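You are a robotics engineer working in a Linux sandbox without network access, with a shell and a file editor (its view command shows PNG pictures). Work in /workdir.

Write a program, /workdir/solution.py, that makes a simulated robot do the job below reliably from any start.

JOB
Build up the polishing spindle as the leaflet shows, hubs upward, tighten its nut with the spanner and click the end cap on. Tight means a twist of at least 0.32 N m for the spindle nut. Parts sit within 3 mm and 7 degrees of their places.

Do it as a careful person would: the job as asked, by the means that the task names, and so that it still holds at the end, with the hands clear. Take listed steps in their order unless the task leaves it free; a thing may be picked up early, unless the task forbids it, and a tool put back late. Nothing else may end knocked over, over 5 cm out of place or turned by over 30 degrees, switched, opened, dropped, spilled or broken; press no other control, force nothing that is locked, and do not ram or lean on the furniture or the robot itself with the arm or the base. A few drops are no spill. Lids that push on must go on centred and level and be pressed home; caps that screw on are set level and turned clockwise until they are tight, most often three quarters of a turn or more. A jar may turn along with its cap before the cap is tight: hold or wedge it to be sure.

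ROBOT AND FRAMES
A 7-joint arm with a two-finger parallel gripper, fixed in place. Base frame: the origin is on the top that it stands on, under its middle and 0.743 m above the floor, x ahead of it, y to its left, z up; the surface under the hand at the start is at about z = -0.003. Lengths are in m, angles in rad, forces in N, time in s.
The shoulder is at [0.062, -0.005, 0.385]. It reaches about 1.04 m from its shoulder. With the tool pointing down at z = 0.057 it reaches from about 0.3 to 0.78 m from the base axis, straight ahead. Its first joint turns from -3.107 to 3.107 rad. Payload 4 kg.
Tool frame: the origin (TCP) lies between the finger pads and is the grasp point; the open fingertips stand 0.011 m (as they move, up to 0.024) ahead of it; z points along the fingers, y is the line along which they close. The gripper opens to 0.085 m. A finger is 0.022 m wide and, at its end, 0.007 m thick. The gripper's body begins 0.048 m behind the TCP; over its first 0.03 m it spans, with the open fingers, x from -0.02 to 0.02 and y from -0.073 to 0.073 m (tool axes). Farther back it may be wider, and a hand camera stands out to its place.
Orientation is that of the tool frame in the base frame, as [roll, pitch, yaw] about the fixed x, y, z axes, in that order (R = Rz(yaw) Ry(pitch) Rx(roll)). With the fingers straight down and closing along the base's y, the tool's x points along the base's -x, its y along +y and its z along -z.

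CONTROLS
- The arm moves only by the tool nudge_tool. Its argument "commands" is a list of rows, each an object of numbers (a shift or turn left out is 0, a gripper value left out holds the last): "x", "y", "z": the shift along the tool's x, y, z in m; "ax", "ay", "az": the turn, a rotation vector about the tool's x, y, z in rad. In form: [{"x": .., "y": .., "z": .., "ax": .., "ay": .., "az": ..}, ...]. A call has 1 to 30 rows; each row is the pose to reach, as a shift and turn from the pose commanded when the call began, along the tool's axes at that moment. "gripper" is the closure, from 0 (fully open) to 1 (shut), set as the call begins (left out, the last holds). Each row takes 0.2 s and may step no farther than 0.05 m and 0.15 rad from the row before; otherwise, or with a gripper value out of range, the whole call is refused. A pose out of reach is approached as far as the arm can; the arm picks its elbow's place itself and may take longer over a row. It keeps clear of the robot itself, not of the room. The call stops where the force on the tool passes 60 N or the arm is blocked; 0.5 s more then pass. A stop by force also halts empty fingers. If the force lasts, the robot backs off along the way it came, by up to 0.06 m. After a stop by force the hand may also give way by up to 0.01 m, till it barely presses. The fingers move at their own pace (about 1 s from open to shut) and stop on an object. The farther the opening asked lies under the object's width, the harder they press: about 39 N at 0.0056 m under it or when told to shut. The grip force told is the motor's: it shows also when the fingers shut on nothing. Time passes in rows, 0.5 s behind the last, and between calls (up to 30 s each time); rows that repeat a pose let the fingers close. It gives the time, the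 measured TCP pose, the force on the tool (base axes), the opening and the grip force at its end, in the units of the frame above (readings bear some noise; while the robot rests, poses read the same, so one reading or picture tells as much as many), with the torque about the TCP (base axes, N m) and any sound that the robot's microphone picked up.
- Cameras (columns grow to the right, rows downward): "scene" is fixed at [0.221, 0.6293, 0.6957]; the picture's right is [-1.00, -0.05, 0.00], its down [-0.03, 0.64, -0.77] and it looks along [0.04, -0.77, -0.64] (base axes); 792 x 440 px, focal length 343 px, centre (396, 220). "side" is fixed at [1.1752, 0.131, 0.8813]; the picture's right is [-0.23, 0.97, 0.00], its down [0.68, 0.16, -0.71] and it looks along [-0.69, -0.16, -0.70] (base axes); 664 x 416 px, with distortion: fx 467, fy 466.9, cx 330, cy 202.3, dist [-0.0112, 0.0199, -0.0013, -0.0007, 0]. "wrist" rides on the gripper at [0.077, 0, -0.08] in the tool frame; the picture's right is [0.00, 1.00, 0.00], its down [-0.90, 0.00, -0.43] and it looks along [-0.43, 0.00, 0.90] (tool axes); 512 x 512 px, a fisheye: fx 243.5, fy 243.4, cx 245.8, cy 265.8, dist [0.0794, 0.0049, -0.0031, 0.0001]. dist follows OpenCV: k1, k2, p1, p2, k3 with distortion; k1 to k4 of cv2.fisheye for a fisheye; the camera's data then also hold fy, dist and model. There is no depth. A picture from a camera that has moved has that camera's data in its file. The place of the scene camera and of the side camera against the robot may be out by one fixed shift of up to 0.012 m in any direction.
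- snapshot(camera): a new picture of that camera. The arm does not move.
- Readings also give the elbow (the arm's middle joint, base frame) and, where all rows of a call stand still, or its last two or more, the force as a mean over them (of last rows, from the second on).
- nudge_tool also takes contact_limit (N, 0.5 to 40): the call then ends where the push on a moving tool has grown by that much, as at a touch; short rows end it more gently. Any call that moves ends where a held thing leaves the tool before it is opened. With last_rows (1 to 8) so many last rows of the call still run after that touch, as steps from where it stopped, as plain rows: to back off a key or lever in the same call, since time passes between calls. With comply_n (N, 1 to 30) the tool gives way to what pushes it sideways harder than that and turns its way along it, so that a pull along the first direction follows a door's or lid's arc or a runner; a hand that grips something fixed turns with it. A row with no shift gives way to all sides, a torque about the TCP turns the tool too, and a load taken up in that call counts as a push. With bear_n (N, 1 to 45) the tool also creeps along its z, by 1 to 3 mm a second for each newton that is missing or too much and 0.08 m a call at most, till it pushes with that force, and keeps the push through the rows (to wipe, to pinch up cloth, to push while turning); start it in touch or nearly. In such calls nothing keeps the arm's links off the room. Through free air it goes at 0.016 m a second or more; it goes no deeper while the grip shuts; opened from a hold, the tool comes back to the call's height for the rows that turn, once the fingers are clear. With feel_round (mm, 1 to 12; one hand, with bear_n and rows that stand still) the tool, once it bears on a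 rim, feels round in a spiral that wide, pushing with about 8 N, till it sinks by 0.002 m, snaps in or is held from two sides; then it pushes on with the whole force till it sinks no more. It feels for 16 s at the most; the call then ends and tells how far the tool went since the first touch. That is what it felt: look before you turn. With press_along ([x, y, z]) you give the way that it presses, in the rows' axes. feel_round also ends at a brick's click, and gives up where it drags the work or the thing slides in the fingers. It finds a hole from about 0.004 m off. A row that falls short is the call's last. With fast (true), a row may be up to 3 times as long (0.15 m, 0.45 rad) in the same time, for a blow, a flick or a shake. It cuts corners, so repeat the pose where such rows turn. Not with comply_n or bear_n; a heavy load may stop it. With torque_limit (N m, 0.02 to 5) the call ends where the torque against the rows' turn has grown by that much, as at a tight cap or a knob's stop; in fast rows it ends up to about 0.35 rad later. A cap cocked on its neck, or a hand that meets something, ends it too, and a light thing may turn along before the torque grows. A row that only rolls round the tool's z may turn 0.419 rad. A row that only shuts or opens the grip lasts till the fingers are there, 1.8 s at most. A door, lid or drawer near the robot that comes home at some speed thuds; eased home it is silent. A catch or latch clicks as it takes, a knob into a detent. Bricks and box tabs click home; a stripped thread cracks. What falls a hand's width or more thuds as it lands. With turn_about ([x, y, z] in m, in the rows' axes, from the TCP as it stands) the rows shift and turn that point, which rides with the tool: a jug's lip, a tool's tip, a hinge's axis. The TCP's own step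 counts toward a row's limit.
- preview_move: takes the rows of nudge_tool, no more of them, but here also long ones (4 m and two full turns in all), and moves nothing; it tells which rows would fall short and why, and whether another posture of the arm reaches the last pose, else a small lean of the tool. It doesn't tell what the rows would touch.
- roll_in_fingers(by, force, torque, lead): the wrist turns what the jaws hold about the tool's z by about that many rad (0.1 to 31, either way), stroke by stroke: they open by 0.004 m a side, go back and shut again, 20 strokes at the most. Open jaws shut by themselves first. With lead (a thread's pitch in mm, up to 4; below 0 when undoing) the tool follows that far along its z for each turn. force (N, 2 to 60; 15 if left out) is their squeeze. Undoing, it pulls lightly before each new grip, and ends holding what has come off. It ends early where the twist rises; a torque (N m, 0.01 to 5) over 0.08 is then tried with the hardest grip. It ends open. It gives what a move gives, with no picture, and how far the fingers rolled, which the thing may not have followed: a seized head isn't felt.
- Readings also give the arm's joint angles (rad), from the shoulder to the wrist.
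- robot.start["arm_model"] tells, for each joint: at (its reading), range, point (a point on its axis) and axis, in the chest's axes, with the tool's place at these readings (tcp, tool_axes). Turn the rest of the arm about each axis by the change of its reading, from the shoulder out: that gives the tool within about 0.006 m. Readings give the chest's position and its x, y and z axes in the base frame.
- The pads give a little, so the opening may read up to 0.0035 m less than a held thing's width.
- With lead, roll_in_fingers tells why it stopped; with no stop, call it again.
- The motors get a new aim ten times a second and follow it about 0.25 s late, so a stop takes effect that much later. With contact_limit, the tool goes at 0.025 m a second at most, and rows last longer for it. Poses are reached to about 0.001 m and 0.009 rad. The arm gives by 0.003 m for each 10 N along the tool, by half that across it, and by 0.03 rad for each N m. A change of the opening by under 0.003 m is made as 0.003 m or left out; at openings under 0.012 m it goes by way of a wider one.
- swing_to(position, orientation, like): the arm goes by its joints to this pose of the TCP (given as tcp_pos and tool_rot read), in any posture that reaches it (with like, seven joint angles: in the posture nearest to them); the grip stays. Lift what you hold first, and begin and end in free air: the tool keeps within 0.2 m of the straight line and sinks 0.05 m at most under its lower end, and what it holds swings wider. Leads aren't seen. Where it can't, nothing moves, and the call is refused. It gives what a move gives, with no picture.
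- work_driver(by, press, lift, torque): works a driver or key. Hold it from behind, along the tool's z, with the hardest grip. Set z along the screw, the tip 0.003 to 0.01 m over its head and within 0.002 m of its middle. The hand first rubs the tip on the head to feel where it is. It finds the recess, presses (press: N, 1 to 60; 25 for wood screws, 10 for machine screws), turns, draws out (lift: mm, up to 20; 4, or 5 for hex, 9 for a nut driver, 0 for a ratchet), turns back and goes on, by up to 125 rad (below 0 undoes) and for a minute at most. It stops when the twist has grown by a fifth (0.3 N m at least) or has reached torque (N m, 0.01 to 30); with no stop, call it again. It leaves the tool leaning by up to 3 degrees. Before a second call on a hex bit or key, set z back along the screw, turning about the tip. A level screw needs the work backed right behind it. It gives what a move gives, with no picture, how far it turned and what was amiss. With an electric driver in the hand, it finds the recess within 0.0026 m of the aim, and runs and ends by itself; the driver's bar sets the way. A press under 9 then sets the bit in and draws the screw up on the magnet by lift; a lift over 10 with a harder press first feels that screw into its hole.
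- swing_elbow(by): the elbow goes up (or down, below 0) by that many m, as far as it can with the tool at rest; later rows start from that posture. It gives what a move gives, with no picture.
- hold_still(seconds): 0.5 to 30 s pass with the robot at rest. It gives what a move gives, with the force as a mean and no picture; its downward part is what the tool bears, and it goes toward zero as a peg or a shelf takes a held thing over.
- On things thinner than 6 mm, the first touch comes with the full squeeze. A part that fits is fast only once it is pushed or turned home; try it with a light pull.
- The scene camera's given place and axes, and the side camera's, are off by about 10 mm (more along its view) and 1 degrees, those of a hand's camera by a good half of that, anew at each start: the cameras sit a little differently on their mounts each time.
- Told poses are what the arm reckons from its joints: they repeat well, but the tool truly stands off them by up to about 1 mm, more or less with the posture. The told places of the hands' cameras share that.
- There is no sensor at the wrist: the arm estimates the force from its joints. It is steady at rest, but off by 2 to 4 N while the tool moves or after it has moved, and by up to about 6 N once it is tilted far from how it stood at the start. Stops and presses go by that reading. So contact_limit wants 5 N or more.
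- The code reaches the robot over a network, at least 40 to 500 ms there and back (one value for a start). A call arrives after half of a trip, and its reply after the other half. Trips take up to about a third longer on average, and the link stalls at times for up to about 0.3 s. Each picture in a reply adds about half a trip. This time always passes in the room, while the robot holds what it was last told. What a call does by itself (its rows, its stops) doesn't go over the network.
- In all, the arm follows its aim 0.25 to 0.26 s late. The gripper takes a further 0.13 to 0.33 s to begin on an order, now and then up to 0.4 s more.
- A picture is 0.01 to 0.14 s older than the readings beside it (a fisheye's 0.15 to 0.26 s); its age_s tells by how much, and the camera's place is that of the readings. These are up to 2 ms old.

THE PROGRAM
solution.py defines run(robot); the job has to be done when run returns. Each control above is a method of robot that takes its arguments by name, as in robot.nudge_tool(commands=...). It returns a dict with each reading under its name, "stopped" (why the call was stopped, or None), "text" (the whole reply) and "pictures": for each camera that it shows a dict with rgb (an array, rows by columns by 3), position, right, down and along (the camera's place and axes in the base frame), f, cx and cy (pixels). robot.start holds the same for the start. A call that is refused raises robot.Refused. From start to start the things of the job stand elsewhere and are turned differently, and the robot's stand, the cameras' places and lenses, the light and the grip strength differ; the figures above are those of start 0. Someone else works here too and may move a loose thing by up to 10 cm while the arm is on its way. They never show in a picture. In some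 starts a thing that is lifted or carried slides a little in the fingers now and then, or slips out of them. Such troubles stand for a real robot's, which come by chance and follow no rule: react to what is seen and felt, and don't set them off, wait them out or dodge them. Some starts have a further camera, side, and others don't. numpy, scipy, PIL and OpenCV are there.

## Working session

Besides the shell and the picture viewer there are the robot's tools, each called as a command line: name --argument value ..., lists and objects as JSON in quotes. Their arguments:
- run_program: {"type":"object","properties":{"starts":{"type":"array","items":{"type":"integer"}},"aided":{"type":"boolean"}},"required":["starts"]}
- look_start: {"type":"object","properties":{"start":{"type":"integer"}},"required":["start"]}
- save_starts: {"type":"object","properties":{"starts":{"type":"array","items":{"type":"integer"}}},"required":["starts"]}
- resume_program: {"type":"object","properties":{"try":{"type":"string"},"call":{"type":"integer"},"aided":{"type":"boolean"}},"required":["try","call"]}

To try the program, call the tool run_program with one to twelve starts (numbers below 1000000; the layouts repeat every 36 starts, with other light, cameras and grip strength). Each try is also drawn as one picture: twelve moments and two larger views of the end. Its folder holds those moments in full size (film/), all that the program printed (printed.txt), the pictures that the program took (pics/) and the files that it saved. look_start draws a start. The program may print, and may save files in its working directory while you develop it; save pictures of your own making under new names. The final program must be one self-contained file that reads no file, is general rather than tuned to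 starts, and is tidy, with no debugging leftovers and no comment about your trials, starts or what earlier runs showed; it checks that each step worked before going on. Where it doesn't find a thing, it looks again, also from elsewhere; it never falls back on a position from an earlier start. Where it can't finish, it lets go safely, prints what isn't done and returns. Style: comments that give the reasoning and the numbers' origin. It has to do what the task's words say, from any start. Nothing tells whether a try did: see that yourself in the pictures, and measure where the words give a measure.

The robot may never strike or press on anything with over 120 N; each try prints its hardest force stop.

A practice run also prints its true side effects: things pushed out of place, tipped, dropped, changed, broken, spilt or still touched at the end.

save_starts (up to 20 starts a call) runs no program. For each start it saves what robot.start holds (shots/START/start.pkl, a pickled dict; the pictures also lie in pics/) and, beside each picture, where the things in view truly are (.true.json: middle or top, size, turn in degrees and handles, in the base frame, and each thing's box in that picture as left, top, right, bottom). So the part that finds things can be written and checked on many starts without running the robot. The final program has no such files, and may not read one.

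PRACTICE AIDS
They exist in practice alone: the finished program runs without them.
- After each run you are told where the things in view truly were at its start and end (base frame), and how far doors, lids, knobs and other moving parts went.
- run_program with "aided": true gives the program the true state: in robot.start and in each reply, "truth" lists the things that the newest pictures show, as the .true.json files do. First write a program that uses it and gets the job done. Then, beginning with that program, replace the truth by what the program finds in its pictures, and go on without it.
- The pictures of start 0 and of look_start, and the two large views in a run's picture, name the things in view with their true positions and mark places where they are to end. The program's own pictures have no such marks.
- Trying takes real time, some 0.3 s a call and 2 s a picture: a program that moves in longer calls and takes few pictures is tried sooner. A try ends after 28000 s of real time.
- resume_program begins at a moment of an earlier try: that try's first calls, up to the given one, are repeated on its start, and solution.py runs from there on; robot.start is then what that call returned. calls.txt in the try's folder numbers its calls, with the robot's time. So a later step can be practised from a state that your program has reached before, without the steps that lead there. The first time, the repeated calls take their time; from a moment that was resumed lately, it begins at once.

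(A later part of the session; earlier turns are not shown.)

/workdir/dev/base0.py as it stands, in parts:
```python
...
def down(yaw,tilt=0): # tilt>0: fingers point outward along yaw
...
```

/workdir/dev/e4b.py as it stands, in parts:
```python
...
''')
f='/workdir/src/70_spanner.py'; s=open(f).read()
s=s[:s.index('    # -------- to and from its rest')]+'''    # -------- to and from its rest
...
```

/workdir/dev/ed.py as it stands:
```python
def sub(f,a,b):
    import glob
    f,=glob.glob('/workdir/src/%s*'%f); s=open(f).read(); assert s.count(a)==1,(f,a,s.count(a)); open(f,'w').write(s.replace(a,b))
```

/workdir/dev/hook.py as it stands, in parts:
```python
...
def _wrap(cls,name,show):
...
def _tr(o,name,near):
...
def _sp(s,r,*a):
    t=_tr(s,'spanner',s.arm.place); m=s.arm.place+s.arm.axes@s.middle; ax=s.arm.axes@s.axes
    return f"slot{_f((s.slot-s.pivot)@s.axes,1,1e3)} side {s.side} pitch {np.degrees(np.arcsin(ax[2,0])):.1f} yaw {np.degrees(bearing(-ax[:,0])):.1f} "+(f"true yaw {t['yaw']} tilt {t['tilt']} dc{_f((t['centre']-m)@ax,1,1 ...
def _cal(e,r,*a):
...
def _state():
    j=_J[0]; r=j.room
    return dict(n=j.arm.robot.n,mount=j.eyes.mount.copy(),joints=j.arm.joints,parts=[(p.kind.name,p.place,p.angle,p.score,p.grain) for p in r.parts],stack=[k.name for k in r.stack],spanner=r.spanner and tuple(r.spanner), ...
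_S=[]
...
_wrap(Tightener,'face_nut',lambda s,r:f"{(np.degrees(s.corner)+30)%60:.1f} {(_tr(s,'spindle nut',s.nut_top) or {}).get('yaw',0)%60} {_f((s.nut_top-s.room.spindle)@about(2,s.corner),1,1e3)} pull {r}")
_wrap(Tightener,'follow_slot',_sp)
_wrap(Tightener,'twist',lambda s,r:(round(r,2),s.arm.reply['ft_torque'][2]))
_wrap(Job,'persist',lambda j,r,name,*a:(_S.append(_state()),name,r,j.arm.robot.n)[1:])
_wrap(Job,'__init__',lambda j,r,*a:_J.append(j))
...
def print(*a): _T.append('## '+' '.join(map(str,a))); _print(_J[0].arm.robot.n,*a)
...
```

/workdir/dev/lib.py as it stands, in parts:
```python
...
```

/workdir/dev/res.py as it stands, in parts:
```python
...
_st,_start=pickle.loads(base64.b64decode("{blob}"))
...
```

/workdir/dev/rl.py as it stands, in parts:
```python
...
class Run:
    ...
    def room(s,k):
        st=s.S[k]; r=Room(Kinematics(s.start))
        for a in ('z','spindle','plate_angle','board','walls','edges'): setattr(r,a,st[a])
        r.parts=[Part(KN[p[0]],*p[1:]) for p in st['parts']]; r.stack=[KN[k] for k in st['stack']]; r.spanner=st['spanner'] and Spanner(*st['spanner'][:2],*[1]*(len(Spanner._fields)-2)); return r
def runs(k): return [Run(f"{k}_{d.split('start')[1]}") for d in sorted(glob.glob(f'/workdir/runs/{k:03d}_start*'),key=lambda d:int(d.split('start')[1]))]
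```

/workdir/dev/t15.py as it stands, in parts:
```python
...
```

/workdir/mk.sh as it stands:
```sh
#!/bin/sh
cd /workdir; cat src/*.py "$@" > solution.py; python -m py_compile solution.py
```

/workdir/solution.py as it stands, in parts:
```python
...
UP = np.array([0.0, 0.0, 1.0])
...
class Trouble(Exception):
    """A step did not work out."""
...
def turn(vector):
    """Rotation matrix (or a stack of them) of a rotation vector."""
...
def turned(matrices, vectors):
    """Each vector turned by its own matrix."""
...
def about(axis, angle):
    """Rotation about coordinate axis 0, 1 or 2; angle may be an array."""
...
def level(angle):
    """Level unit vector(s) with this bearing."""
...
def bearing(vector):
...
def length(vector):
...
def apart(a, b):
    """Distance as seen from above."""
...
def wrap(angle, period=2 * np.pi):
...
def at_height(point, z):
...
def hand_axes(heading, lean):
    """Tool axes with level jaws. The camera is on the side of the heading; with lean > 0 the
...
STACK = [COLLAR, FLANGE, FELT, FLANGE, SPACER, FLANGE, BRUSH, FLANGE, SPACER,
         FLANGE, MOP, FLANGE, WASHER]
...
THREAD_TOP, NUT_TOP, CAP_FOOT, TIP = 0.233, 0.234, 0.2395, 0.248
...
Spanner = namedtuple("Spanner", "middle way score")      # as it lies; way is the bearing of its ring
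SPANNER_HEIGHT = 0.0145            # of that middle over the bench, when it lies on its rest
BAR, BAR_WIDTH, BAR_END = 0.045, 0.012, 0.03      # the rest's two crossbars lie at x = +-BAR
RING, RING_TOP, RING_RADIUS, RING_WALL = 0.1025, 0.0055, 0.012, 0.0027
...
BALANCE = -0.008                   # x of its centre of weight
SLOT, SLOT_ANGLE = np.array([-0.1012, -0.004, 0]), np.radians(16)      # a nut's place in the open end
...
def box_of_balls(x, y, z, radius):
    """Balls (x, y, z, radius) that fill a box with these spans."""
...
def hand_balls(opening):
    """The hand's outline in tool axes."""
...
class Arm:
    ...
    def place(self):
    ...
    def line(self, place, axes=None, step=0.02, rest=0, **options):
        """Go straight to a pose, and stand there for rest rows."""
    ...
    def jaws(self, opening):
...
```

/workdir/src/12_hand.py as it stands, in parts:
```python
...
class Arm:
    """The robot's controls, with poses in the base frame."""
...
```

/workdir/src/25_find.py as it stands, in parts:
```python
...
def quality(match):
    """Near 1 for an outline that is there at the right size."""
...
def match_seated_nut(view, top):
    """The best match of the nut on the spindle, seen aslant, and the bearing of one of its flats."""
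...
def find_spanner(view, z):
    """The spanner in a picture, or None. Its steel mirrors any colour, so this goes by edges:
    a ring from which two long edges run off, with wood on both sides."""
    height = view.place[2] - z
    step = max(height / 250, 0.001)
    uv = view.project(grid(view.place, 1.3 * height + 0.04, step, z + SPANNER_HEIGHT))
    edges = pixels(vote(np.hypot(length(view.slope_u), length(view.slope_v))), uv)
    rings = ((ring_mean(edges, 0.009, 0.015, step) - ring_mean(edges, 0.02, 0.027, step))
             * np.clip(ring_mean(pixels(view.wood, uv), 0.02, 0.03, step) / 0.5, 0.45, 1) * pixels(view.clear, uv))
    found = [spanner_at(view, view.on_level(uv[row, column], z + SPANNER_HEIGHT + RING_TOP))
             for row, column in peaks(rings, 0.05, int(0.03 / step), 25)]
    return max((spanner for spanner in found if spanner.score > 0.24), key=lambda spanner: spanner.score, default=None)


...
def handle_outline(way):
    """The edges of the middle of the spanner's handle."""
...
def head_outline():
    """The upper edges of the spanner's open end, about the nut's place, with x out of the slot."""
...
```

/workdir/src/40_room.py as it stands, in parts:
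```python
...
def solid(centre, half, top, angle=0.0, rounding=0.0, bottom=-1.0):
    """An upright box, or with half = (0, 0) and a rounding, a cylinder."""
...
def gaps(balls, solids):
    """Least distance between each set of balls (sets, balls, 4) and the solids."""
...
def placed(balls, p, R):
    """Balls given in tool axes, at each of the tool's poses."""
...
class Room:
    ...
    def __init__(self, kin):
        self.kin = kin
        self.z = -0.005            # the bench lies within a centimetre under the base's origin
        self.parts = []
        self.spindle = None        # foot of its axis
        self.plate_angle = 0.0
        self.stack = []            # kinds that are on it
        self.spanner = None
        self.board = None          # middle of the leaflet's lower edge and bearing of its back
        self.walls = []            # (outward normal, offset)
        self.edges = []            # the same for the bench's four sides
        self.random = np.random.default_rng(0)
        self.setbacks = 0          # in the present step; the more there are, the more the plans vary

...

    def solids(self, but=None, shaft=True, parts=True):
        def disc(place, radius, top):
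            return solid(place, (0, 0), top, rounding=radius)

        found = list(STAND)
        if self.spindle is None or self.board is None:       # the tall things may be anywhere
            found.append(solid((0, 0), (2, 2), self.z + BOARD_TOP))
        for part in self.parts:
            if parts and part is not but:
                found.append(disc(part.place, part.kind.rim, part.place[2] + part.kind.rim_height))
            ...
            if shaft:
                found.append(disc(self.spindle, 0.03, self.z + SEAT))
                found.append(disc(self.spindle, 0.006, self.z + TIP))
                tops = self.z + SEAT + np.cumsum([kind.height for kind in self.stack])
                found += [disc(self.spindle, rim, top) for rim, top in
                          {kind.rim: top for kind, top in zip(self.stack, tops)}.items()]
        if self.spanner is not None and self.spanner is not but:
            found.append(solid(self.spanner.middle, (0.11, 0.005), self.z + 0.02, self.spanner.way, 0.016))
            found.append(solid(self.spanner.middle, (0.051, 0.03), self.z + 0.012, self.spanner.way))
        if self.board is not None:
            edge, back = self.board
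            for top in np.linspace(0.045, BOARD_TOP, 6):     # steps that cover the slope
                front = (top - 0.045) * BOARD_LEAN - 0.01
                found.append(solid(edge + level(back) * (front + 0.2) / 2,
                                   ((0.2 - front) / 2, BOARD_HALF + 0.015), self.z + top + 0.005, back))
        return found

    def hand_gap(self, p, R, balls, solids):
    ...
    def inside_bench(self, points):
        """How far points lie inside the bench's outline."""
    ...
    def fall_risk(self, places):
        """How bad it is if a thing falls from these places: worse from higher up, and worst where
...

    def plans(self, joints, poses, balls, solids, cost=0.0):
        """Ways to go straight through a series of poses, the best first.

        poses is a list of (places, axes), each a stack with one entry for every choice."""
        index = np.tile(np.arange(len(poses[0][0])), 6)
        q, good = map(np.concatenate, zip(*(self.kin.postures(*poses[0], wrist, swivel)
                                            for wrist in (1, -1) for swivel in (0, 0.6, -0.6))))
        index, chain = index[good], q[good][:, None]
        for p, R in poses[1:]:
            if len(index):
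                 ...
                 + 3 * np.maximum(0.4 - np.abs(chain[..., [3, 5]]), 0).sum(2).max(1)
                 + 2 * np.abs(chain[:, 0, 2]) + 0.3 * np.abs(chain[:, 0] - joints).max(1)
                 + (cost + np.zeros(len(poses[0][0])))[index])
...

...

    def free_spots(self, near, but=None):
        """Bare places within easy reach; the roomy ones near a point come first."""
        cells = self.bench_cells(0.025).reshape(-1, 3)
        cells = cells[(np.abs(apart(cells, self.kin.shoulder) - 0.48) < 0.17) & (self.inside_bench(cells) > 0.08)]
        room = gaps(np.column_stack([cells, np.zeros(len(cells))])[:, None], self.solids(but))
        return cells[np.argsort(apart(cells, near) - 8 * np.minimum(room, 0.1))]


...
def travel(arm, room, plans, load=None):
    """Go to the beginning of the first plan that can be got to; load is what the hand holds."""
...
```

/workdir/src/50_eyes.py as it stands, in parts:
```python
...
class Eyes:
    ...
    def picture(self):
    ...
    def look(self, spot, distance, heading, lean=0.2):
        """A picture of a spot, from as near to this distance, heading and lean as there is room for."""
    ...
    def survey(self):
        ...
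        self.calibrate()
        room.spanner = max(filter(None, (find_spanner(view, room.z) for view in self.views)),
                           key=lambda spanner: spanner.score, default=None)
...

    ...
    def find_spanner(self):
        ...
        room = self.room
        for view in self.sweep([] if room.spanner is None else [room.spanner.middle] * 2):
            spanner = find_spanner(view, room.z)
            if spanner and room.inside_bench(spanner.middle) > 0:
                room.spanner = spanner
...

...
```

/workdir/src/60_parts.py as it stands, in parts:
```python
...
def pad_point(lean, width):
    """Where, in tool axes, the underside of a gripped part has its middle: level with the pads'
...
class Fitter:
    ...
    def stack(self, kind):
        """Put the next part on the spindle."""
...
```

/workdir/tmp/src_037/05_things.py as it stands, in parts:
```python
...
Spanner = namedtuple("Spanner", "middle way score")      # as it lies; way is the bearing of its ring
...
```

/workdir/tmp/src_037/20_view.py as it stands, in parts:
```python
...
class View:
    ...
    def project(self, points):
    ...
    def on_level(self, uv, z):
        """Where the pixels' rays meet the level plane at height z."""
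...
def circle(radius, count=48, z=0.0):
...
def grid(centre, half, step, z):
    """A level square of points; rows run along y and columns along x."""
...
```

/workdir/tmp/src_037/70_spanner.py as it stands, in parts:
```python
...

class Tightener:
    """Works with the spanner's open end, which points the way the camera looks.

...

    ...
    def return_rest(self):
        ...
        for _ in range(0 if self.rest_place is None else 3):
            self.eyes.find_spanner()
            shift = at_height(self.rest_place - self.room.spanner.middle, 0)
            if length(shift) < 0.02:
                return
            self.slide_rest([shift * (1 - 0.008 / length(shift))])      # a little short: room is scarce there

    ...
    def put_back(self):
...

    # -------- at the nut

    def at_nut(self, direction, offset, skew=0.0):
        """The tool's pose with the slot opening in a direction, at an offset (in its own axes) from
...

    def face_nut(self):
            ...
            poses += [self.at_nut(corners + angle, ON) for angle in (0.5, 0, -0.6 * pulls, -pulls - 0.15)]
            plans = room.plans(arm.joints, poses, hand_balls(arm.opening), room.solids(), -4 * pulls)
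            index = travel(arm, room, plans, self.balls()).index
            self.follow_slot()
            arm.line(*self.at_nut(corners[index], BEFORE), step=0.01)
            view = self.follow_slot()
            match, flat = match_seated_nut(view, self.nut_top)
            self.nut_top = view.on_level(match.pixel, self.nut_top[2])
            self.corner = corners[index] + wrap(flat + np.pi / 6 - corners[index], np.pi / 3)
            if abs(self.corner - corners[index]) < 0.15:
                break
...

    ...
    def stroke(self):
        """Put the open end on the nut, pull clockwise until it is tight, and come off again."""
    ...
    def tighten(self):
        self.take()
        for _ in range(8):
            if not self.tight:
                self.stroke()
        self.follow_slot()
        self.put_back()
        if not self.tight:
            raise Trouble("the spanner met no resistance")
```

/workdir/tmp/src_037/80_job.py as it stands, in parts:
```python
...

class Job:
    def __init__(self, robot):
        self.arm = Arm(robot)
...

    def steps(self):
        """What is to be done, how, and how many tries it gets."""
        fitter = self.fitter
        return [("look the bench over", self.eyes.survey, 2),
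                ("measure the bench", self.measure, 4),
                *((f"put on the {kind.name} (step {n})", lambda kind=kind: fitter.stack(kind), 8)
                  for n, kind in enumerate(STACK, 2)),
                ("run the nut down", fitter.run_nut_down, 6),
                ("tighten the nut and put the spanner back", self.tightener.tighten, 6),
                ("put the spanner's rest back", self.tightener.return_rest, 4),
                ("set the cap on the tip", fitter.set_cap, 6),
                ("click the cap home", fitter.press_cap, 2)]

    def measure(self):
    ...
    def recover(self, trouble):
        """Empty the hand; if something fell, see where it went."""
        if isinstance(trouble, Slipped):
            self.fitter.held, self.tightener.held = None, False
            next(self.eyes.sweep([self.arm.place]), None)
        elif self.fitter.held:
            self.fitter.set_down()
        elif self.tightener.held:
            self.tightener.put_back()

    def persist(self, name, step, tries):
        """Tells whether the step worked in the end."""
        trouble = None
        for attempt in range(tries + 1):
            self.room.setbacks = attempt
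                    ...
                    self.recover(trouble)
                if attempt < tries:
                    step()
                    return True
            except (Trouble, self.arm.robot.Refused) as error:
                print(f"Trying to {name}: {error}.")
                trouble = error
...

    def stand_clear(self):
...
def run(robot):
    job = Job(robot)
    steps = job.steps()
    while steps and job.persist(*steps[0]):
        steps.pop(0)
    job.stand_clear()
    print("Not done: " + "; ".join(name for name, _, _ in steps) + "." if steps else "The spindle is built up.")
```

```bash
cd /workdir/dev; python - <<'E'
from ed import sub
sub('05','''SPANNER_HEIGHT = 0.0145            # of that middle over the bench, when it lies on its rest
''','''ON_REST, ON_BENCH = 0.0145, 0.0055                # the height of that middle over the bench
''')
sub('25','''    """The spanner in a picture, or None. Its steel mirrors any colour, so this goes by edges:
    a ring from which two long edges run off, with wood on both sides."""
    height = view.place[2] - z
    step = max(height / 250, 0.001)
    uv = view.project(grid(view.place, 1.3 * height + 0.04, step, z + SPANNER_HEIGHT))
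''','''    """The spanner with its handle at height z, or None. Its steel mirrors any colour, so this goes
    by edges: a ring from which two long edges run off, with wood on both sides."""
    height = view.place[2] - z
    step = max(height / 240, 0.001)
    uv = view.project(grid(view.place, 1.3 * height + 0.06, step, z))
''')
sub('25','z + SPANNER_HEIGHT + RING_TOP','z + RING_TOP')
sub('40','''        self.spanner = None
''','''        self.spanner = None        # as it lies now
        self.rest = None           # as it would lie on its rest
''')
sub('40','''    def solids(self, but=None, shaft=True, parts=True):
''','''    def on_rest(self, lying):
        return self.rest is None or (apart(lying.middle, self.rest.middle) < 0.03 and abs(wrap(lying.way - self.rest.way)) < 0.3)

    def solids(self, but=None, shaft=True, parts=True):
''')
sub('40','''            found.append(solid(self.spanner.middle, (0.051, 0.03), self.z + 0.012, self.spanner.way))
''','''        if self.rest is not None and not (isinstance(but, Spanner) and apart(but.middle, self.rest.middle) < 0.06):
            found.append(solid(self.rest.middle, (BAR + BAR_WIDTH / 2, BAR_END), self.z + 0.012, self.rest.way))
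''')
sub('40','''    def plans(self, joints, poses, balls, solids, cost=0.0):
        """Ways to go straight through a series of poses, the best first.

        poses is a list of (places, axes), each a stack with one entry for every choice."""
''','''    def plans(self, joints, poses, balls, solids, cost=0.0, haste=0.3):
        """Ways to go straight through a series of poses, the best first.

        poses is a list of (places, axes), each a stack with one entry for every choice; cost is
        each choice's own, and haste what it costs to turn a joint by a radian to get there."""
''')
sub('40','+ 0.3 * np.abs(chain[:, 0] - joints)','+ haste * np.abs(chain[:, 0] - joints)')
sub('40','''    def free_spots(self, near, but=None):
        """Bare places within easy reach; the roomy ones near a point come first."""
''','''    def free_spots(self, near, radius=0.1):
        """Places within easy reach; those near a point and bare within this radius come first."""
''')
sub('40','''self.solids(but))
        return cells[np.argsort(apart(cells, near) - 8 * np.minimum(room, 0.1))]''','''self.solids())
        return cells[np.argsort(apart(cells, near) - 8 * np.minimum(room, radius))]''')
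sub('50','(find_spanner(view, room.z) for view','(find_spanner(view, room.z + ON_REST) for view')
sub('50','''[room.spanner.middle] * 2):
            spanner = find_spanner(view, room.z)
''','''[room.spanner.middle] * 4):
            spanner = find_spanner(view, room.z + ON_REST)
            if room.rest is not None and not (spanner and room.on_rest(spanner)):
                spanner = find_spanner(view, room.z + ON_BENCH) or spanner
''')

f='/workdir/src/70_spanner.py'; s=open(f).read()
a=s.index('class Tightener'); b=s.index('    # -------- at the nut')
s=s[:a].rstrip('\n')+'''
# Grips of the handle: headings against the ring's bearing, leans, and places along it.
WORKING_GRIPS = ([np.pi], [0.3, 0.5, 0.7, 0.85], [BALANCE, 0.004, 0.016])
ANY_GRIPS = ([0, np.pi], [0.0, 0.4, 0.8], [-0.05, BALANCE, 0.03, 0.07])
HANDLE_WIDTH, AJAR = 0.018, 0.036      # the jaws' opening on the handle and round it


class SpannerHand:
    """Takes the spanner up and lays it down. In the hand, its open end points the way the camera looks.

    While it is held, slot and axes tell its pose in tool axes, and gripped holds the same as they
    were at first, after the point between the pads. side is -1 if it has been turned over."""

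    def __init__(self, arm, room, eyes):
        self.arm, self.room, self.eyes = arm, room, eyes
        self.held = False
        self.gripped = self.slot = self.axes = self.side = None
        self.rest_shift = np.zeros(3)       # how far the rest has been moved

    @property
    def middle(self):
        return self.slot - self.axes @ (SLOT * [1, self.side, 1])

    def slot_axes(self, side):
        return self.axes @ about(2, np.pi + side * SLOT_ANGLE)

    def balls(self):
        x = np.linspace(-0.1, 0.1, 11)
        return np.column_stack([self.middle + np.outer(x, self.axes[:, 0]), np.where(x < -0.07, 0.024, 0.017)])

    def follow_slot(self):
        """Look how the spanner has tipped or slid between the pads. Gives the picture."""
        arm, view = self.arm, self.eyes.picture()
        pivot, first_slot, first_axes = self.gripped
        for reach in (0.015, 0.003):
            fits = []
            for side in (1, -1):
                axes = arm.axes @ self.slot_axes(side)
                way = arm.place + arm.axes @ self.slot - view.place
                outline = tuple(points @ axes.T for points in head_outline())
                fits += [(view.match(view.place + far * way, outline, reach), far * length(way), side) for far in (1, 0.94, 1.06)]
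            match, distance, side = max(fits, key=lambda fit: quality(fit[0]))
            if quality(match) < 0.35:
                raise Trouble("the spanner has shifted in the fingers")
            self.side = side
            self.slot = (view.place + view.ray(match.pixel) * distance / match.size - arm.place) @ arm.axes
            # Being held at its balance, it sinks as a whole; it tips only when its end is pushed up.
            sunk = min((self.slot - first_slot) @ first_axes[:, 2], 0) * first_axes[:, 2]
            old, new = first_slot - pivot, self.slot - sunk - pivot
            self.axes = turn(np.cross(old, new) / (old @ new)) @ first_axes
        return view

    def check_place(self, lying):
        if quality(self.eyes.picture().match(lying.middle, handle_outline(lying.way), 0.005)) < 0.35:
            raise Trouble("the spanner is not where it was seen")

    def handle_grips(self, lying, choices):
        """Places and axes of the tool for these grips, the points of the handle that they take, and their costs."""
        headings, leans, along = (a.ravel() for a in np.meshgrid(*choices))
        R = hand_axes(lying.way + headings, leans)
        points = lying.middle + np.outer(along, level(lying.way))
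        # The fingertips reach 8 mm under the handle's middle, which is still over the rest's spine.
        depth = min(0.008, lying.middle[2] - self.room.z)
        p = points - depth * UP - turned(R, pad_point(leans, HANDLE_WIDTH))
        return p, R, points, 5 * np.abs(leans - 0.42) + 40 * np.abs(along - BALANCE)

    def bar_grips(self):
        """Places and axes of the tool for gripping an end of one of the rest's crossbars."""
        rest = self.room.rest
        sides, bars, leans = (a.ravel() for a in np.meshgrid([1, -1], [BAR, -BAR], [0.7, 0.9]))
        headings = rest.way + sides * np.pi / 2
        R = hand_axes(headings, leans)
        return (at_height(rest.middle, self.room.z + 0.002) + np.outer(bars, level(rest.way))
                - (BAR_END - 0.002) * level(headings) - turned(R, pad_point(leans, BAR_WIDTH))), R

    def grips(self, lying):
        """Plans for the working grip, and the places, axes, ways out and points of the handle that they index."""
        room = self.room
        p, R, points, cost = self.handle_grips(lying, WORKING_GRIPS)
        out = 0.02 * UP - 0.03 * R[:, :, 2]
        plans = room.plans(self.arm.joints, [(p + share * out, R) for share in (1, 0.5, 0)],
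                           hand_balls(AJAR) + [0, 0, 0, 0.006], room.solids(room.spanner), cost)
        return plans, list(zip(p, R, out, points))

    # -------- sliding it over the bench

    def slide(self, shifts, with_rest):
        """Slide the spanner by one of these shifts: on its rest, or else by any place of its handle."""
        arm, room, lying = self.arm, self.room, self.room.spanner
        p, R = self.bar_grips() if with_rest else self.handle_grips(lying, ANY_GRIPS)[:2]
        grip, shift = (a.ravel() for a in np.indices((len(p), len(shifts))))
        p, R, shifts = p[grip], R[grip], np.array(shifts)[shift]
        out = 0.03 * (UP - R[:, :, 2])
        poses = [(place, R) for place in (p + out, p, p + shifts / 2, p + shifts, p + shifts + out)]
        cost = 5 * length(shifts) + 20 * apart(p, lying.middle)
        arm.jaws(AJAR)
        index = travel(arm, room, room.plans(arm.joints, poses, hand_balls(AJAR), room.solids(lying), cost)).index
        p, R, out, shift = p[index], R[index], out[index], shifts[index]
        self.check_place(lying)
        arm.line(p + 0.5 * out, R)
        arm.line(p, step=0.003, contact_limit=7)
        arm.jaws(0)
        gripped = abs(arm.opening - (BAR_WIDTH if with_rest else HANDLE_WIDTH)) < 0.004
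        if gripped:
            arm.shift(0.002 * UP)
            arm.shift(shift, step=0.005, contact_limit=15)
            shift = at_height(arm.place - p, 0)
            room.spanner = lying._replace(middle=lying.middle + shift)
            if with_rest:
                room.rest, self.rest_shift = room.rest._replace(middle=room.rest.middle + shift), self.rest_shift + shift
        arm.jaws(AJAR)
        arm.shift(out)
        if not gripped:
            raise Trouble("the fingers did not get a hold to slide the spanner by")

    def bring_into_reach(self):
        """Slide the spanner over bare bench to where it is easy to grip."""
        room, lying = self.room, self.room.spanner
        with_rest = room.on_rest(lying)
        half = 0.035 if with_rest else 0.018
        footprint = box_of_balls((-0.125, 0.125), (-half, half), (0, 0), 0.018)
        R = np.tile(about(2, lying.way), (8, 1, 1))

        def suits(shift):
            way = lying.middle + np.linspace(0, shift, 8)
            clear = room.hand_gap(way, R, footprint, room.solids(lying))
            if (np.diff(np.minimum(clear, 0.005)) < 0).any() or clear[-1] < 0.005 or room.inside_bench(way[-1]) < 0.07:
                return False
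            return any(plan.cost < 4 for plan in self.grips(lying._replace(middle=way[-1]))[0])

        shifts = [shift for radius in (0.08, 0.14, 0.2, 0.26) for shift in circle(radius, 12)[0] if suits(shift)]
        if not shifts:
            raise Trouble("the spanner cannot be brought into reach")
        self.slide(shifts, with_rest)

    def return_rest(self):
        """Slide the rest back to where it stood, if it had to be moved; a little short, as room is scarce there."""
        if length(self.rest_shift) > 0.02:
            self.eyes.find_spanner()
            self.slide([self.rest_shift * (0.008 / length(self.rest_shift) - 1)], True)
        if length(self.rest_shift) > 0.02:
            raise Trouble("the rest did not slide all the way")

    # -------- up and down

    def ways_down(self, p, R):
        """Plans and poses from free air to just over a pose in which the spanner lies. Its end may
        be under the stand's plate, so that the way has a level stretch."""
        room = self.room
        shifts = np.vstack([np.zeros(3)] + [circle(radius, 12)[0] for radius in (0.04, 0.08, 0.12, 0.16)])
        poses = [(p + share * shifts + height * UP, np.tile(R, (len(shifts), 1, 1))) for share, height in
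                 ((1, 0.16), (1, 0.125), (1, 0.09), (1, 0.055), (1, 0.02), (0.6, 0.02), (0.3, 0.02), (0, 0.02))]
        # The spanner has room where it lay, even if its outline of balls has not.
        lack = max(0.004 - room.hand_gap(*poses[-1], self.balls(), room.solids())[0], 0)
        balls = np.vstack([hand_balls(0.02), self.balls() - [0, 0, 0, lack]])
        cost = 10 * length(shifts) + 20 * np.maximum(0.04 - room.inside_bench(p + shifts), 0)
        return room.plans(self.arm.joints, poses, balls, room.solids(), cost, haste=1), poses

    def take(self):
        arm, room = self.arm, self.room
        self.eyes.find_spanner()
        if not self.grips(room.spanner)[0]:
            self.bring_into_reach()
            self.eyes.find_spanner()
        lying = room.spanner
        plans, choices = self.grips(lying)
        arm.jaws(AJAR)
        p, R, out, point = choices[travel(arm, room, plans).index]
        self.check_place(lying)

        arm.line(p + 0.018 * UP, R)
        # Sight does not tell its height, so the other one is tried as well.
        for rise in (0, (ON_BENCH + ON_REST) - 2 * (lying.middle[2] - room.z)):
            arm.line(p + rise * UP, R, step=0.003, contact_limit=8)
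            arm.jaws(0)
            if abs(arm.opening - HANDLE_WIDTH) < 0.004:
                break
            arm.jaws(AJAR)
        else:
            arm.line(p + out, R)
            raise Trouble("the fingers did not get hold of the spanner")
        self.held, room.spanner = True, None
        self.side, self.axes = 1, R.T @ about(2, lying.way)
        self.slot = (lying.middle - p) @ R + self.axes @ SLOT
        self.gripped = ((point - p) @ R, self.slot, self.axes)
        plans, poses = self.ways_down(p, R)
        if not plans:
            raise Trouble("there is no room to lift the spanner")
        for places, _ in (poses[-1], poses[4], poses[0]):
            arm.line(places[plans[0].index], R, step=0.012)

    def lay_down(self):
        """Lay the spanner on its rest, which bears it as well a little askew or toward the ring.
        If there is no way to that, a bare place will do."""
        arm, room, rest = self.arm, self.room, self.room.rest
        places = [rest._replace(middle=rest.middle + give * level(rest.way), way=rest.way + skew)
                  for skew in (0, 0.12, -0.12) for give in (0, 0.01, 0.02)]
        places += [rest._replace(middle=spot + ON_BENCH * UP, way=bearing(-spot) + skew)
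                   for spot in room.free_spots(rest.middle, 0.15)[:3] for skew in (0, 1, -1)]
        for lying in places:
            R = about(2, lying.way) @ self.axes.T
            p = lying.middle - R @ self.middle
            plans, poses = self.ways_down(p, R)
            if plans:
                break
        index = travel(arm, room, plans, self.balls()).index
        arm.line(poses[4][0][index], R, step=0.012)
        arm.line(poses[-1][0][index], step=0.005, contact_limit=12)
        arm.line(p - 0.004 * UP, R, step=0.003, contact_limit=7)
        arm.jaws(AJAR)
        self.held, room.spanner = False, lying
        arm.shift(0.02 * UP)
        arm.shift(-0.04 * R[:, 2])

    def is_away(self):
        self.eyes.find_spanner()
        return self.room.on_rest(self.room.spanner)

    def put_away(self):
        if not self.held:
            if self.is_away():
                return
            self.take()
        self.follow_slot()
        self.lay_down()
        if not self.is_away():
            raise Trouble("it does not lie on its rest")


class Tightener(SpannerHand):
    """Works on the nut with the spanner's open end."""

    def __init__(self, arm, room, eyes):
        super().__init__(arm, room, eyes)
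        self.tight = False
        self.nut_top = self.corner = None       # corner is the bearing of one of its corners

    def see_nut(self, view, near):
        """Find the nut's place, and that corner whose bearing is nearest to a given one."""
        top = self.room.spindle + NUT_TOP * UP
        match, flat = match_seated_nut(view, top)
        self.nut_top = view.on_level(match.pixel, top[2])
        self.corner = near + wrap(flat + np.pi / 6 - near, np.pi / 3)

'''+s[b:].replace('    # -------- at the nut\n\n','')
open(f,'w').write(s)
sub('70','''            plans = room.plans(arm.joints, poses, hand_balls(arm.opening), room.solids(), -4 * pulls)
''','''            cost = 3 * np.max([room.fall_risk(p) for p, _ in poses], 0) - 4 * pulls
            plans = room.plans(arm.joints, poses, hand_balls(arm.opening), room.solids(), cost, haste=1)
''')
sub('70','''            view = self.follow_slot()
            match, flat = match_seated_nut(view, self.nut_top)
            self.nut_top = view.on_level(match.pixel, self.nut_top[2])
            self.corner = corners[index] + wrap(flat + np.pi / 6 - corners[index], np.pi / 3)
''','''            self.see_nut(self.follow_slot(), corners[index])
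''')
sub('70','''        self.take()
        for _ in range(8):
            if not self.tight:
                self.stroke()
        self.follow_slot()
        self.put_back()
        if not self.tight:
            raise Trouble("the spanner met no resistance")
''','''        if self.tight:
            return
        # A look at the nut beforehand spares carrying the spanner round it.
        self.see_nut(self.eyes.look(self.room.spindle + NUT_TOP * UP, 0.15, bearing(self.arm.axes[:, 0]), 0.45), 0)
        self.take()
        for _ in range(12):
            self.stroke()
            if self.tight:
                return
        raise Trouble("the spanner met no resistance")


''')
sub('80','''        """What is to be done, how, and how many tries it gets."""
        fitter = self.fitter
        return [("look the bench over", self.eyes.survey, 2),
                ("measure the bench", self.measure, 4),
                *((f"put on the {kind.name} (step {n})", lambda kind=kind: fitter.stack(kind), 8)
                  for n, kind in enumerate(STACK, 2)),
                ("run the nut down", fitter.run_nut_down, 6),
                ("tighten the nut and put the spanner back", self.tightener.tighten, 6),
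                ("put the spanner's rest back", self.tightener.return_rest, 4),
                ("set the cap on the tip", fitter.set_cap, 6),
                ("click the cap home", fitter.press_cap, 2)]
''','''        fitter, tightener = self.fitter, self.tightener
        return [Step("look the bench over", self.eyes.survey, 2),
                Step("measure the bench", self.measure, 4),
                *(Step(f"put on the {kind.name} (step {n})", lambda kind=kind: fitter.stack(kind), 8)
                  for n, kind in enumerate(STACK, 2)),
                Step("run the nut down", fitter.run_nut_down, 8),
                Step("tighten the nut", tightener.tighten, 12),
                Step("put the spanner back", tightener.put_away, 12, vital=False),
                Step("put the spanner's rest back", tightener.return_rest, 4, vital=False),
                Step("set the cap on the tip", fitter.set_cap, 8),
                Step("click the cap home", fitter.press_cap, 2)]
''')
sub('80','''class Job:
''','''# Without a vital step, those after it cannot be done.
Step = namedtuple("Step", "name do tries vital", defaults=[True])


class Job:
''')
sub('80','''        self.eyes.find_spanner()

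''','''        self.eyes.find_spanner()
        self.room.rest = self.room.spanner

''')
sub('80','''        if isinstance(trouble, Slipped):
            self.fitter.held, self.tightener.held = None, False
''','''        if isinstance(trouble, Slipped):
            if self.tightener.held:
                self.room.spanner = self.room.rest._replace(middle=at_height(self.arm.place, self.room.z + ON_BENCH))
            self.fitter.held, self.tightener.held = None, False
''')
sub('80','self.tightener.put_back()','self.tightener.lay_down()')
sub('80','''    def persist(self, name, step, tries):
        """Tells whether the step worked in the end."""
        trouble = None
        for attempt in range(tries + 1):''','''    def persist(self, step):
        """Tells whether the step worked in the end."""
        trouble = None
        for attempt in range(step.tries + 1):''')
sub('80','''                if attempt < tries:
                    step()''','''                if attempt < step.tries:
                    step.do()''')
sub('80','Trying to {name}','Trying to {step.name}')
sub('80','''    steps = job.steps()
    while steps and job.persist(*steps[0]):
        steps.pop(0)
    job.stand_clear()
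    print("Not done: " + "; ".join(name for name, _, _ in steps) + "." if steps else "The spindle is built up.")''','''    undone, stuck = [], False
    for step in job.steps():
        if stuck or not job.persist(step):
            undone.append(step.name)
            stuck = stuck or step.vital or job.tightener.held
    job.stand_clear()
    print(f"Not done: {'; '.join(undone)}." if undone else "The spindle is built up.")''')
h=open('hook.py').read()
h=h.replace("(s.slot-s.pivot)@s.axes","(s.slot-s.gripped[0])@s.axes").replace("lambda j,r,name,*a:(_S.append(_state()),name,","lambda j,r,st:(_S.append(_state()),st.name,").replace("spanner=r.spanner and tuple(r.spanner),","spanner=r.spanner and tuple(r.spanner),rest=r.rest and tuple(r.rest),")
h=h.replace("_wrap(Tightener,'follow_slot',_sp)","_wrap(Tightener,'see_nut',lambda s,r,*a:f\"{(np.degrees(s.corner)+30)%60:.1f} {(_tr(s,'spindle nut',s.nut_top) or {}).get('yaw',0)%60}\")\n_wrap(Tightener,'follow_slot',_sp)")
open('hook.py','w').write(h)
E
cat res.py | cut -c1-400; cd ..; ./mk.sh dev/hook.py; python -m pyflakes solution.py 2>/dev/null | head
```

```text
# usage: res.py run_start stepname  -> writes dev/_res.py, prints call number
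import sys,pickle,glob,base64
run,s=sys.argv[1].split('_'); d=f'/workdir/runs/{int(run):03d}_start{s}'; D=pickle.load(open(d+'/log.pkl','rb')); k=int(sys.argv[2]); st=D['states'][k]
print(d,'call',st['n'],st['stack'][-1:])
blob=base64.b64encode(pickle.dumps((st,D['start']))).decode()
open('/workdir/dev/_res.py','w').write(f'''
import base64
_st,_start=pickle.loads(base64.b64decode("{blob}"))
def _job(robot):
    s=dict(_start); s.update({{k:v for k,v in robot.hold_still(seconds=.5).items() if 'chest' not in k}}); s['pictures']=robot.snapshot(camera='wrist')['pictures']; robot.start=s
    job=Job(robot); r=job.room; KN={{k.name:k for k in KINDS}}; job.eyes.mount[:]=_st['mount']
    for k in ('z','spindle','plate_angle','board','walls','edges'): setattr(r,k,_st[k])
    r.parts=[Part(KN[p[0]],*p[1:]) for p in _st['parts']]; r.stack=[KN[k] for k in _st['stack']]; r.spanner=_st['spanner'] and Spanner(*_st['spanner'][:2],.5)
    return job
def _run(robot):
    job=_job(robot); steps=job.steps()[{k+1}:{sys.argv[3] if len(sys.argv)>3 else ''}]
    while steps and job.persist(*steps[0]): steps.pop(0)
    job.stand_clear(); print('left',len(steps))
''')
```

```bash
cd /workdir/dev; python - <<'E'
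from ed import sub
sub('70','''        if gripped:
            arm.shift(0.002 * UP)
            arm.shift(shift, step=0.005, contact_limit=15)
            shift = at_height(arm.place - p, 0)
            room.spanner = lying._replace(middle=lying.middle + shift)
''','''        try:
            if gripped:
                arm.shift(shift + 0.002 * UP, step=0.005, contact_limit=15)
        finally:
            shift = at_height(arm.place - p, 0) * gripped
            room.spanner = lying._replace(middle=lying.middle + shift)
''')
sub('70','''        footprint = box_of_balls((-0.125, 0.125), (-half, half), (0, 0), 0.018)
        R = np.tile(about(2, lying.way), (8, 1, 1))

        def suits(shift):
            way = lying.middle + np.linspace(0, shift, 8)
            clear = room.hand_gap(way, R, footprint, room.solids(lying))
            if (np.diff(np.minimum(clear, 0.005)) < 0).any() or clear[-1] < 0.005 or room.inside_bench(way[-1]) < 0.07:
                return False
''','''        footprint = box_of_balls((-0.125, 0.125), (-half, half), (0, 0), 0.018) + [0, 0, 0, 0.005]

        def suits(shift):
            way = lying.middle + np.linspace(0, shift, 12)
            balls = placed(footprint, way, about(2, lying.way)[None]).reshape(-1, 1, 4)
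            # It may touch things where it lies, but must move away from them.
            overlap = np.maximum(-gaps(balls, room.solids(lying)), 0).reshape(len(way), -1).sum(1)
            if np.diff(overlap).max() > 0.002 or overlap[-1] > 0 or room.inside_bench(way[-1]) < 0.07:
                return False
''')
s=open('res.py').read()
s=s.replace("job.persist(*steps[0])","job.persist(steps[0])").replace("    return job\n","    r.rest=Spanner(*_st['rest']) if _st.get('rest') else r.spanner; job.eyes.widen_bench=lambda v:0\n    return job\n")
open('res.py','w').write(s)
s=open('rl.py').read()
s=s.replace("; return r\n","; r.rest=Spanner(*st['rest']) if st.get('rest') else r.spanner; return r\n")
open('rl.py','w').write(s)
E
cat > t63.py <<'E'
# offline: for spanners dropped at random places, is there a grip or a slide?
from rl import *
import sys
class Stop(Exception): pass
def trav(arm,room,plans,load=None):
    if not plans: raise Trouble('no plans')
    raise Stop()
import lib
lib.travel=trav
rng=np.random.default_rng(1); tally={}
for r in runs(37)[:11]+runs(30)[:6]:
    if len(r.S)<16: continue
    room=r.room(15); a=Arm(R(r.start)); a.jaws=lambda o:0; t=Tightener(a,room,None)
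    home=room.spanner; out=[]
    for k in range(13):
        while k:
            c=room.spindle+at_height(rng.normal(0,.13,2),ON_BENCH); way=rng.uniform(0,6.28); room.spanner=None
            b=np.column_stack([c+np.outer(np.linspace(-.11,.11,12),level(way)),np.full(12,.008)])
            if room.inside_bench(c)>.02 and gaps(b[None],room.solids())[0]>0: room.spanner=Spanner(c,way,1); break
        if t.grips(room.spanner)[0]: res='grip'
        else:
            try: t.bring_into_reach()
            except Stop: res='slide'
            except Trouble as e: res=str(e)[:25]; print(r.name,k,res,room.spanner.middle-room.spindle,np.degrees(room.spanner.way).round(),apart(room.spanner.middle,a.kin.shoulder).round(2))
        if k: tally[res]=tally.get(res,0)+1
        else: print(r.name,'home',res)
print(tally)
E
time python t63.py
```

```text
37_3 home slide
37_19 home slide
37_19 1 the spanner cannot be bro [-0.1853  0.0433  0.0055] 155.0 0.29
37_19 12 the spanner cannot be bro [-0.0308 -0.0818  0.0055] 142.0 0.47
37_22 home grip
37_26 home slide
37_27 home grip
37_27 10 no plans [ 0.2761 -0.2183  0.0055] 249.0 0.85
37_28 home grip
37_28 2 the spanner cannot be bro [-0.1785 -0.0717  0.0055] 144.0 0.28
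37_29 home slide
37_29 2 no plans [ 0.3319 -0.0119  0.0055] 75.0 0.83
37_30 home grip
37_31 home grip
37_32 home grip
37_33 home grip
30_0 home grip
30_0 6 the spanner cannot be bro [-0.0519  0.0738  0.0055] 214.0 0.34
30_2 home grip
30_4 home grip
30_5 home grip
30_6 home grip
30_7 home grip
{'slide': 50, 'grip': 148, 'the spanner cannot be bro': 4, 'no plans': 2}
real	0m27.150s
user	0m27.043s
sys	0m0.236s
```

```bash
cd /workdir/dev; python - <<'E'
from ed import sub
sub('70','''        def suits(shift):
''','''        def cost_of_grip(shift):
''')
sub('70','''                return False
            return any(plan.cost < 4 for plan in self.grips(lying._replace(middle=way[-1]))[0])

        shifts = [shift for radius in (0.08, 0.14, 0.2, 0.26) for shift in circle(radius, 12)[0] if suits(shift)]
        if not shifts:
            raise Trouble("the spanner cannot be brought into reach")
        self.slide(shifts, with_rest)
''','''                return np.inf
            return min([plan.cost for plan in self.grips(lying._replace(middle=way[-1]))[0]], default=np.inf)

        shifts = np.vstack([circle(radius, 24)[0] for radius in np.linspace(0.06, 0.31, 6)])
        costs = np.array([cost_of_grip(shift) for shift in shifts])
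        if np.isinf(costs).all():
            raise Trouble("the spanner cannot be brought into reach")
        self.slide(shifts[costs < max(4, costs.min() + 1)], with_rest)
''')
E
time python t63.py; cd ..; ./mk.sh dev/hook.py
```

```text
37_3 home slide
37_19 home slide
37_19 1 the spanner cannot be bro [-0.1853  0.0433  0.0055] 155.0 0.29
37_19 12 the spanner cannot be bro [-0.0308 -0.0818  0.0055] 142.0 0.47
37_22 home grip
37_26 home slide
37_27 home grip
37_27 10 no plans [ 0.2761 -0.2183  0.0055] 249.0 0.85
37_28 home grip
37_29 home slide
37_29 2 no plans [ 0.3319 -0.0119  0.0055] 75.0 0.83
37_30 home grip
37_31 home grip
37_32 home grip
37_33 home grip
30_0 home grip
30_0 6 no plans [-0.0519  0.0738  0.0055] 214.0 0.34
30_2 home grip
30_4 home grip
30_5 home grip
30_6 home grip
30_7 home grip
{'slide': 51, 'grip': 148, 'the spanner cannot be bro': 2, 'no plans': 3}
real	1m8.065s
user	1m7.906s
sys	0m0.348s
```

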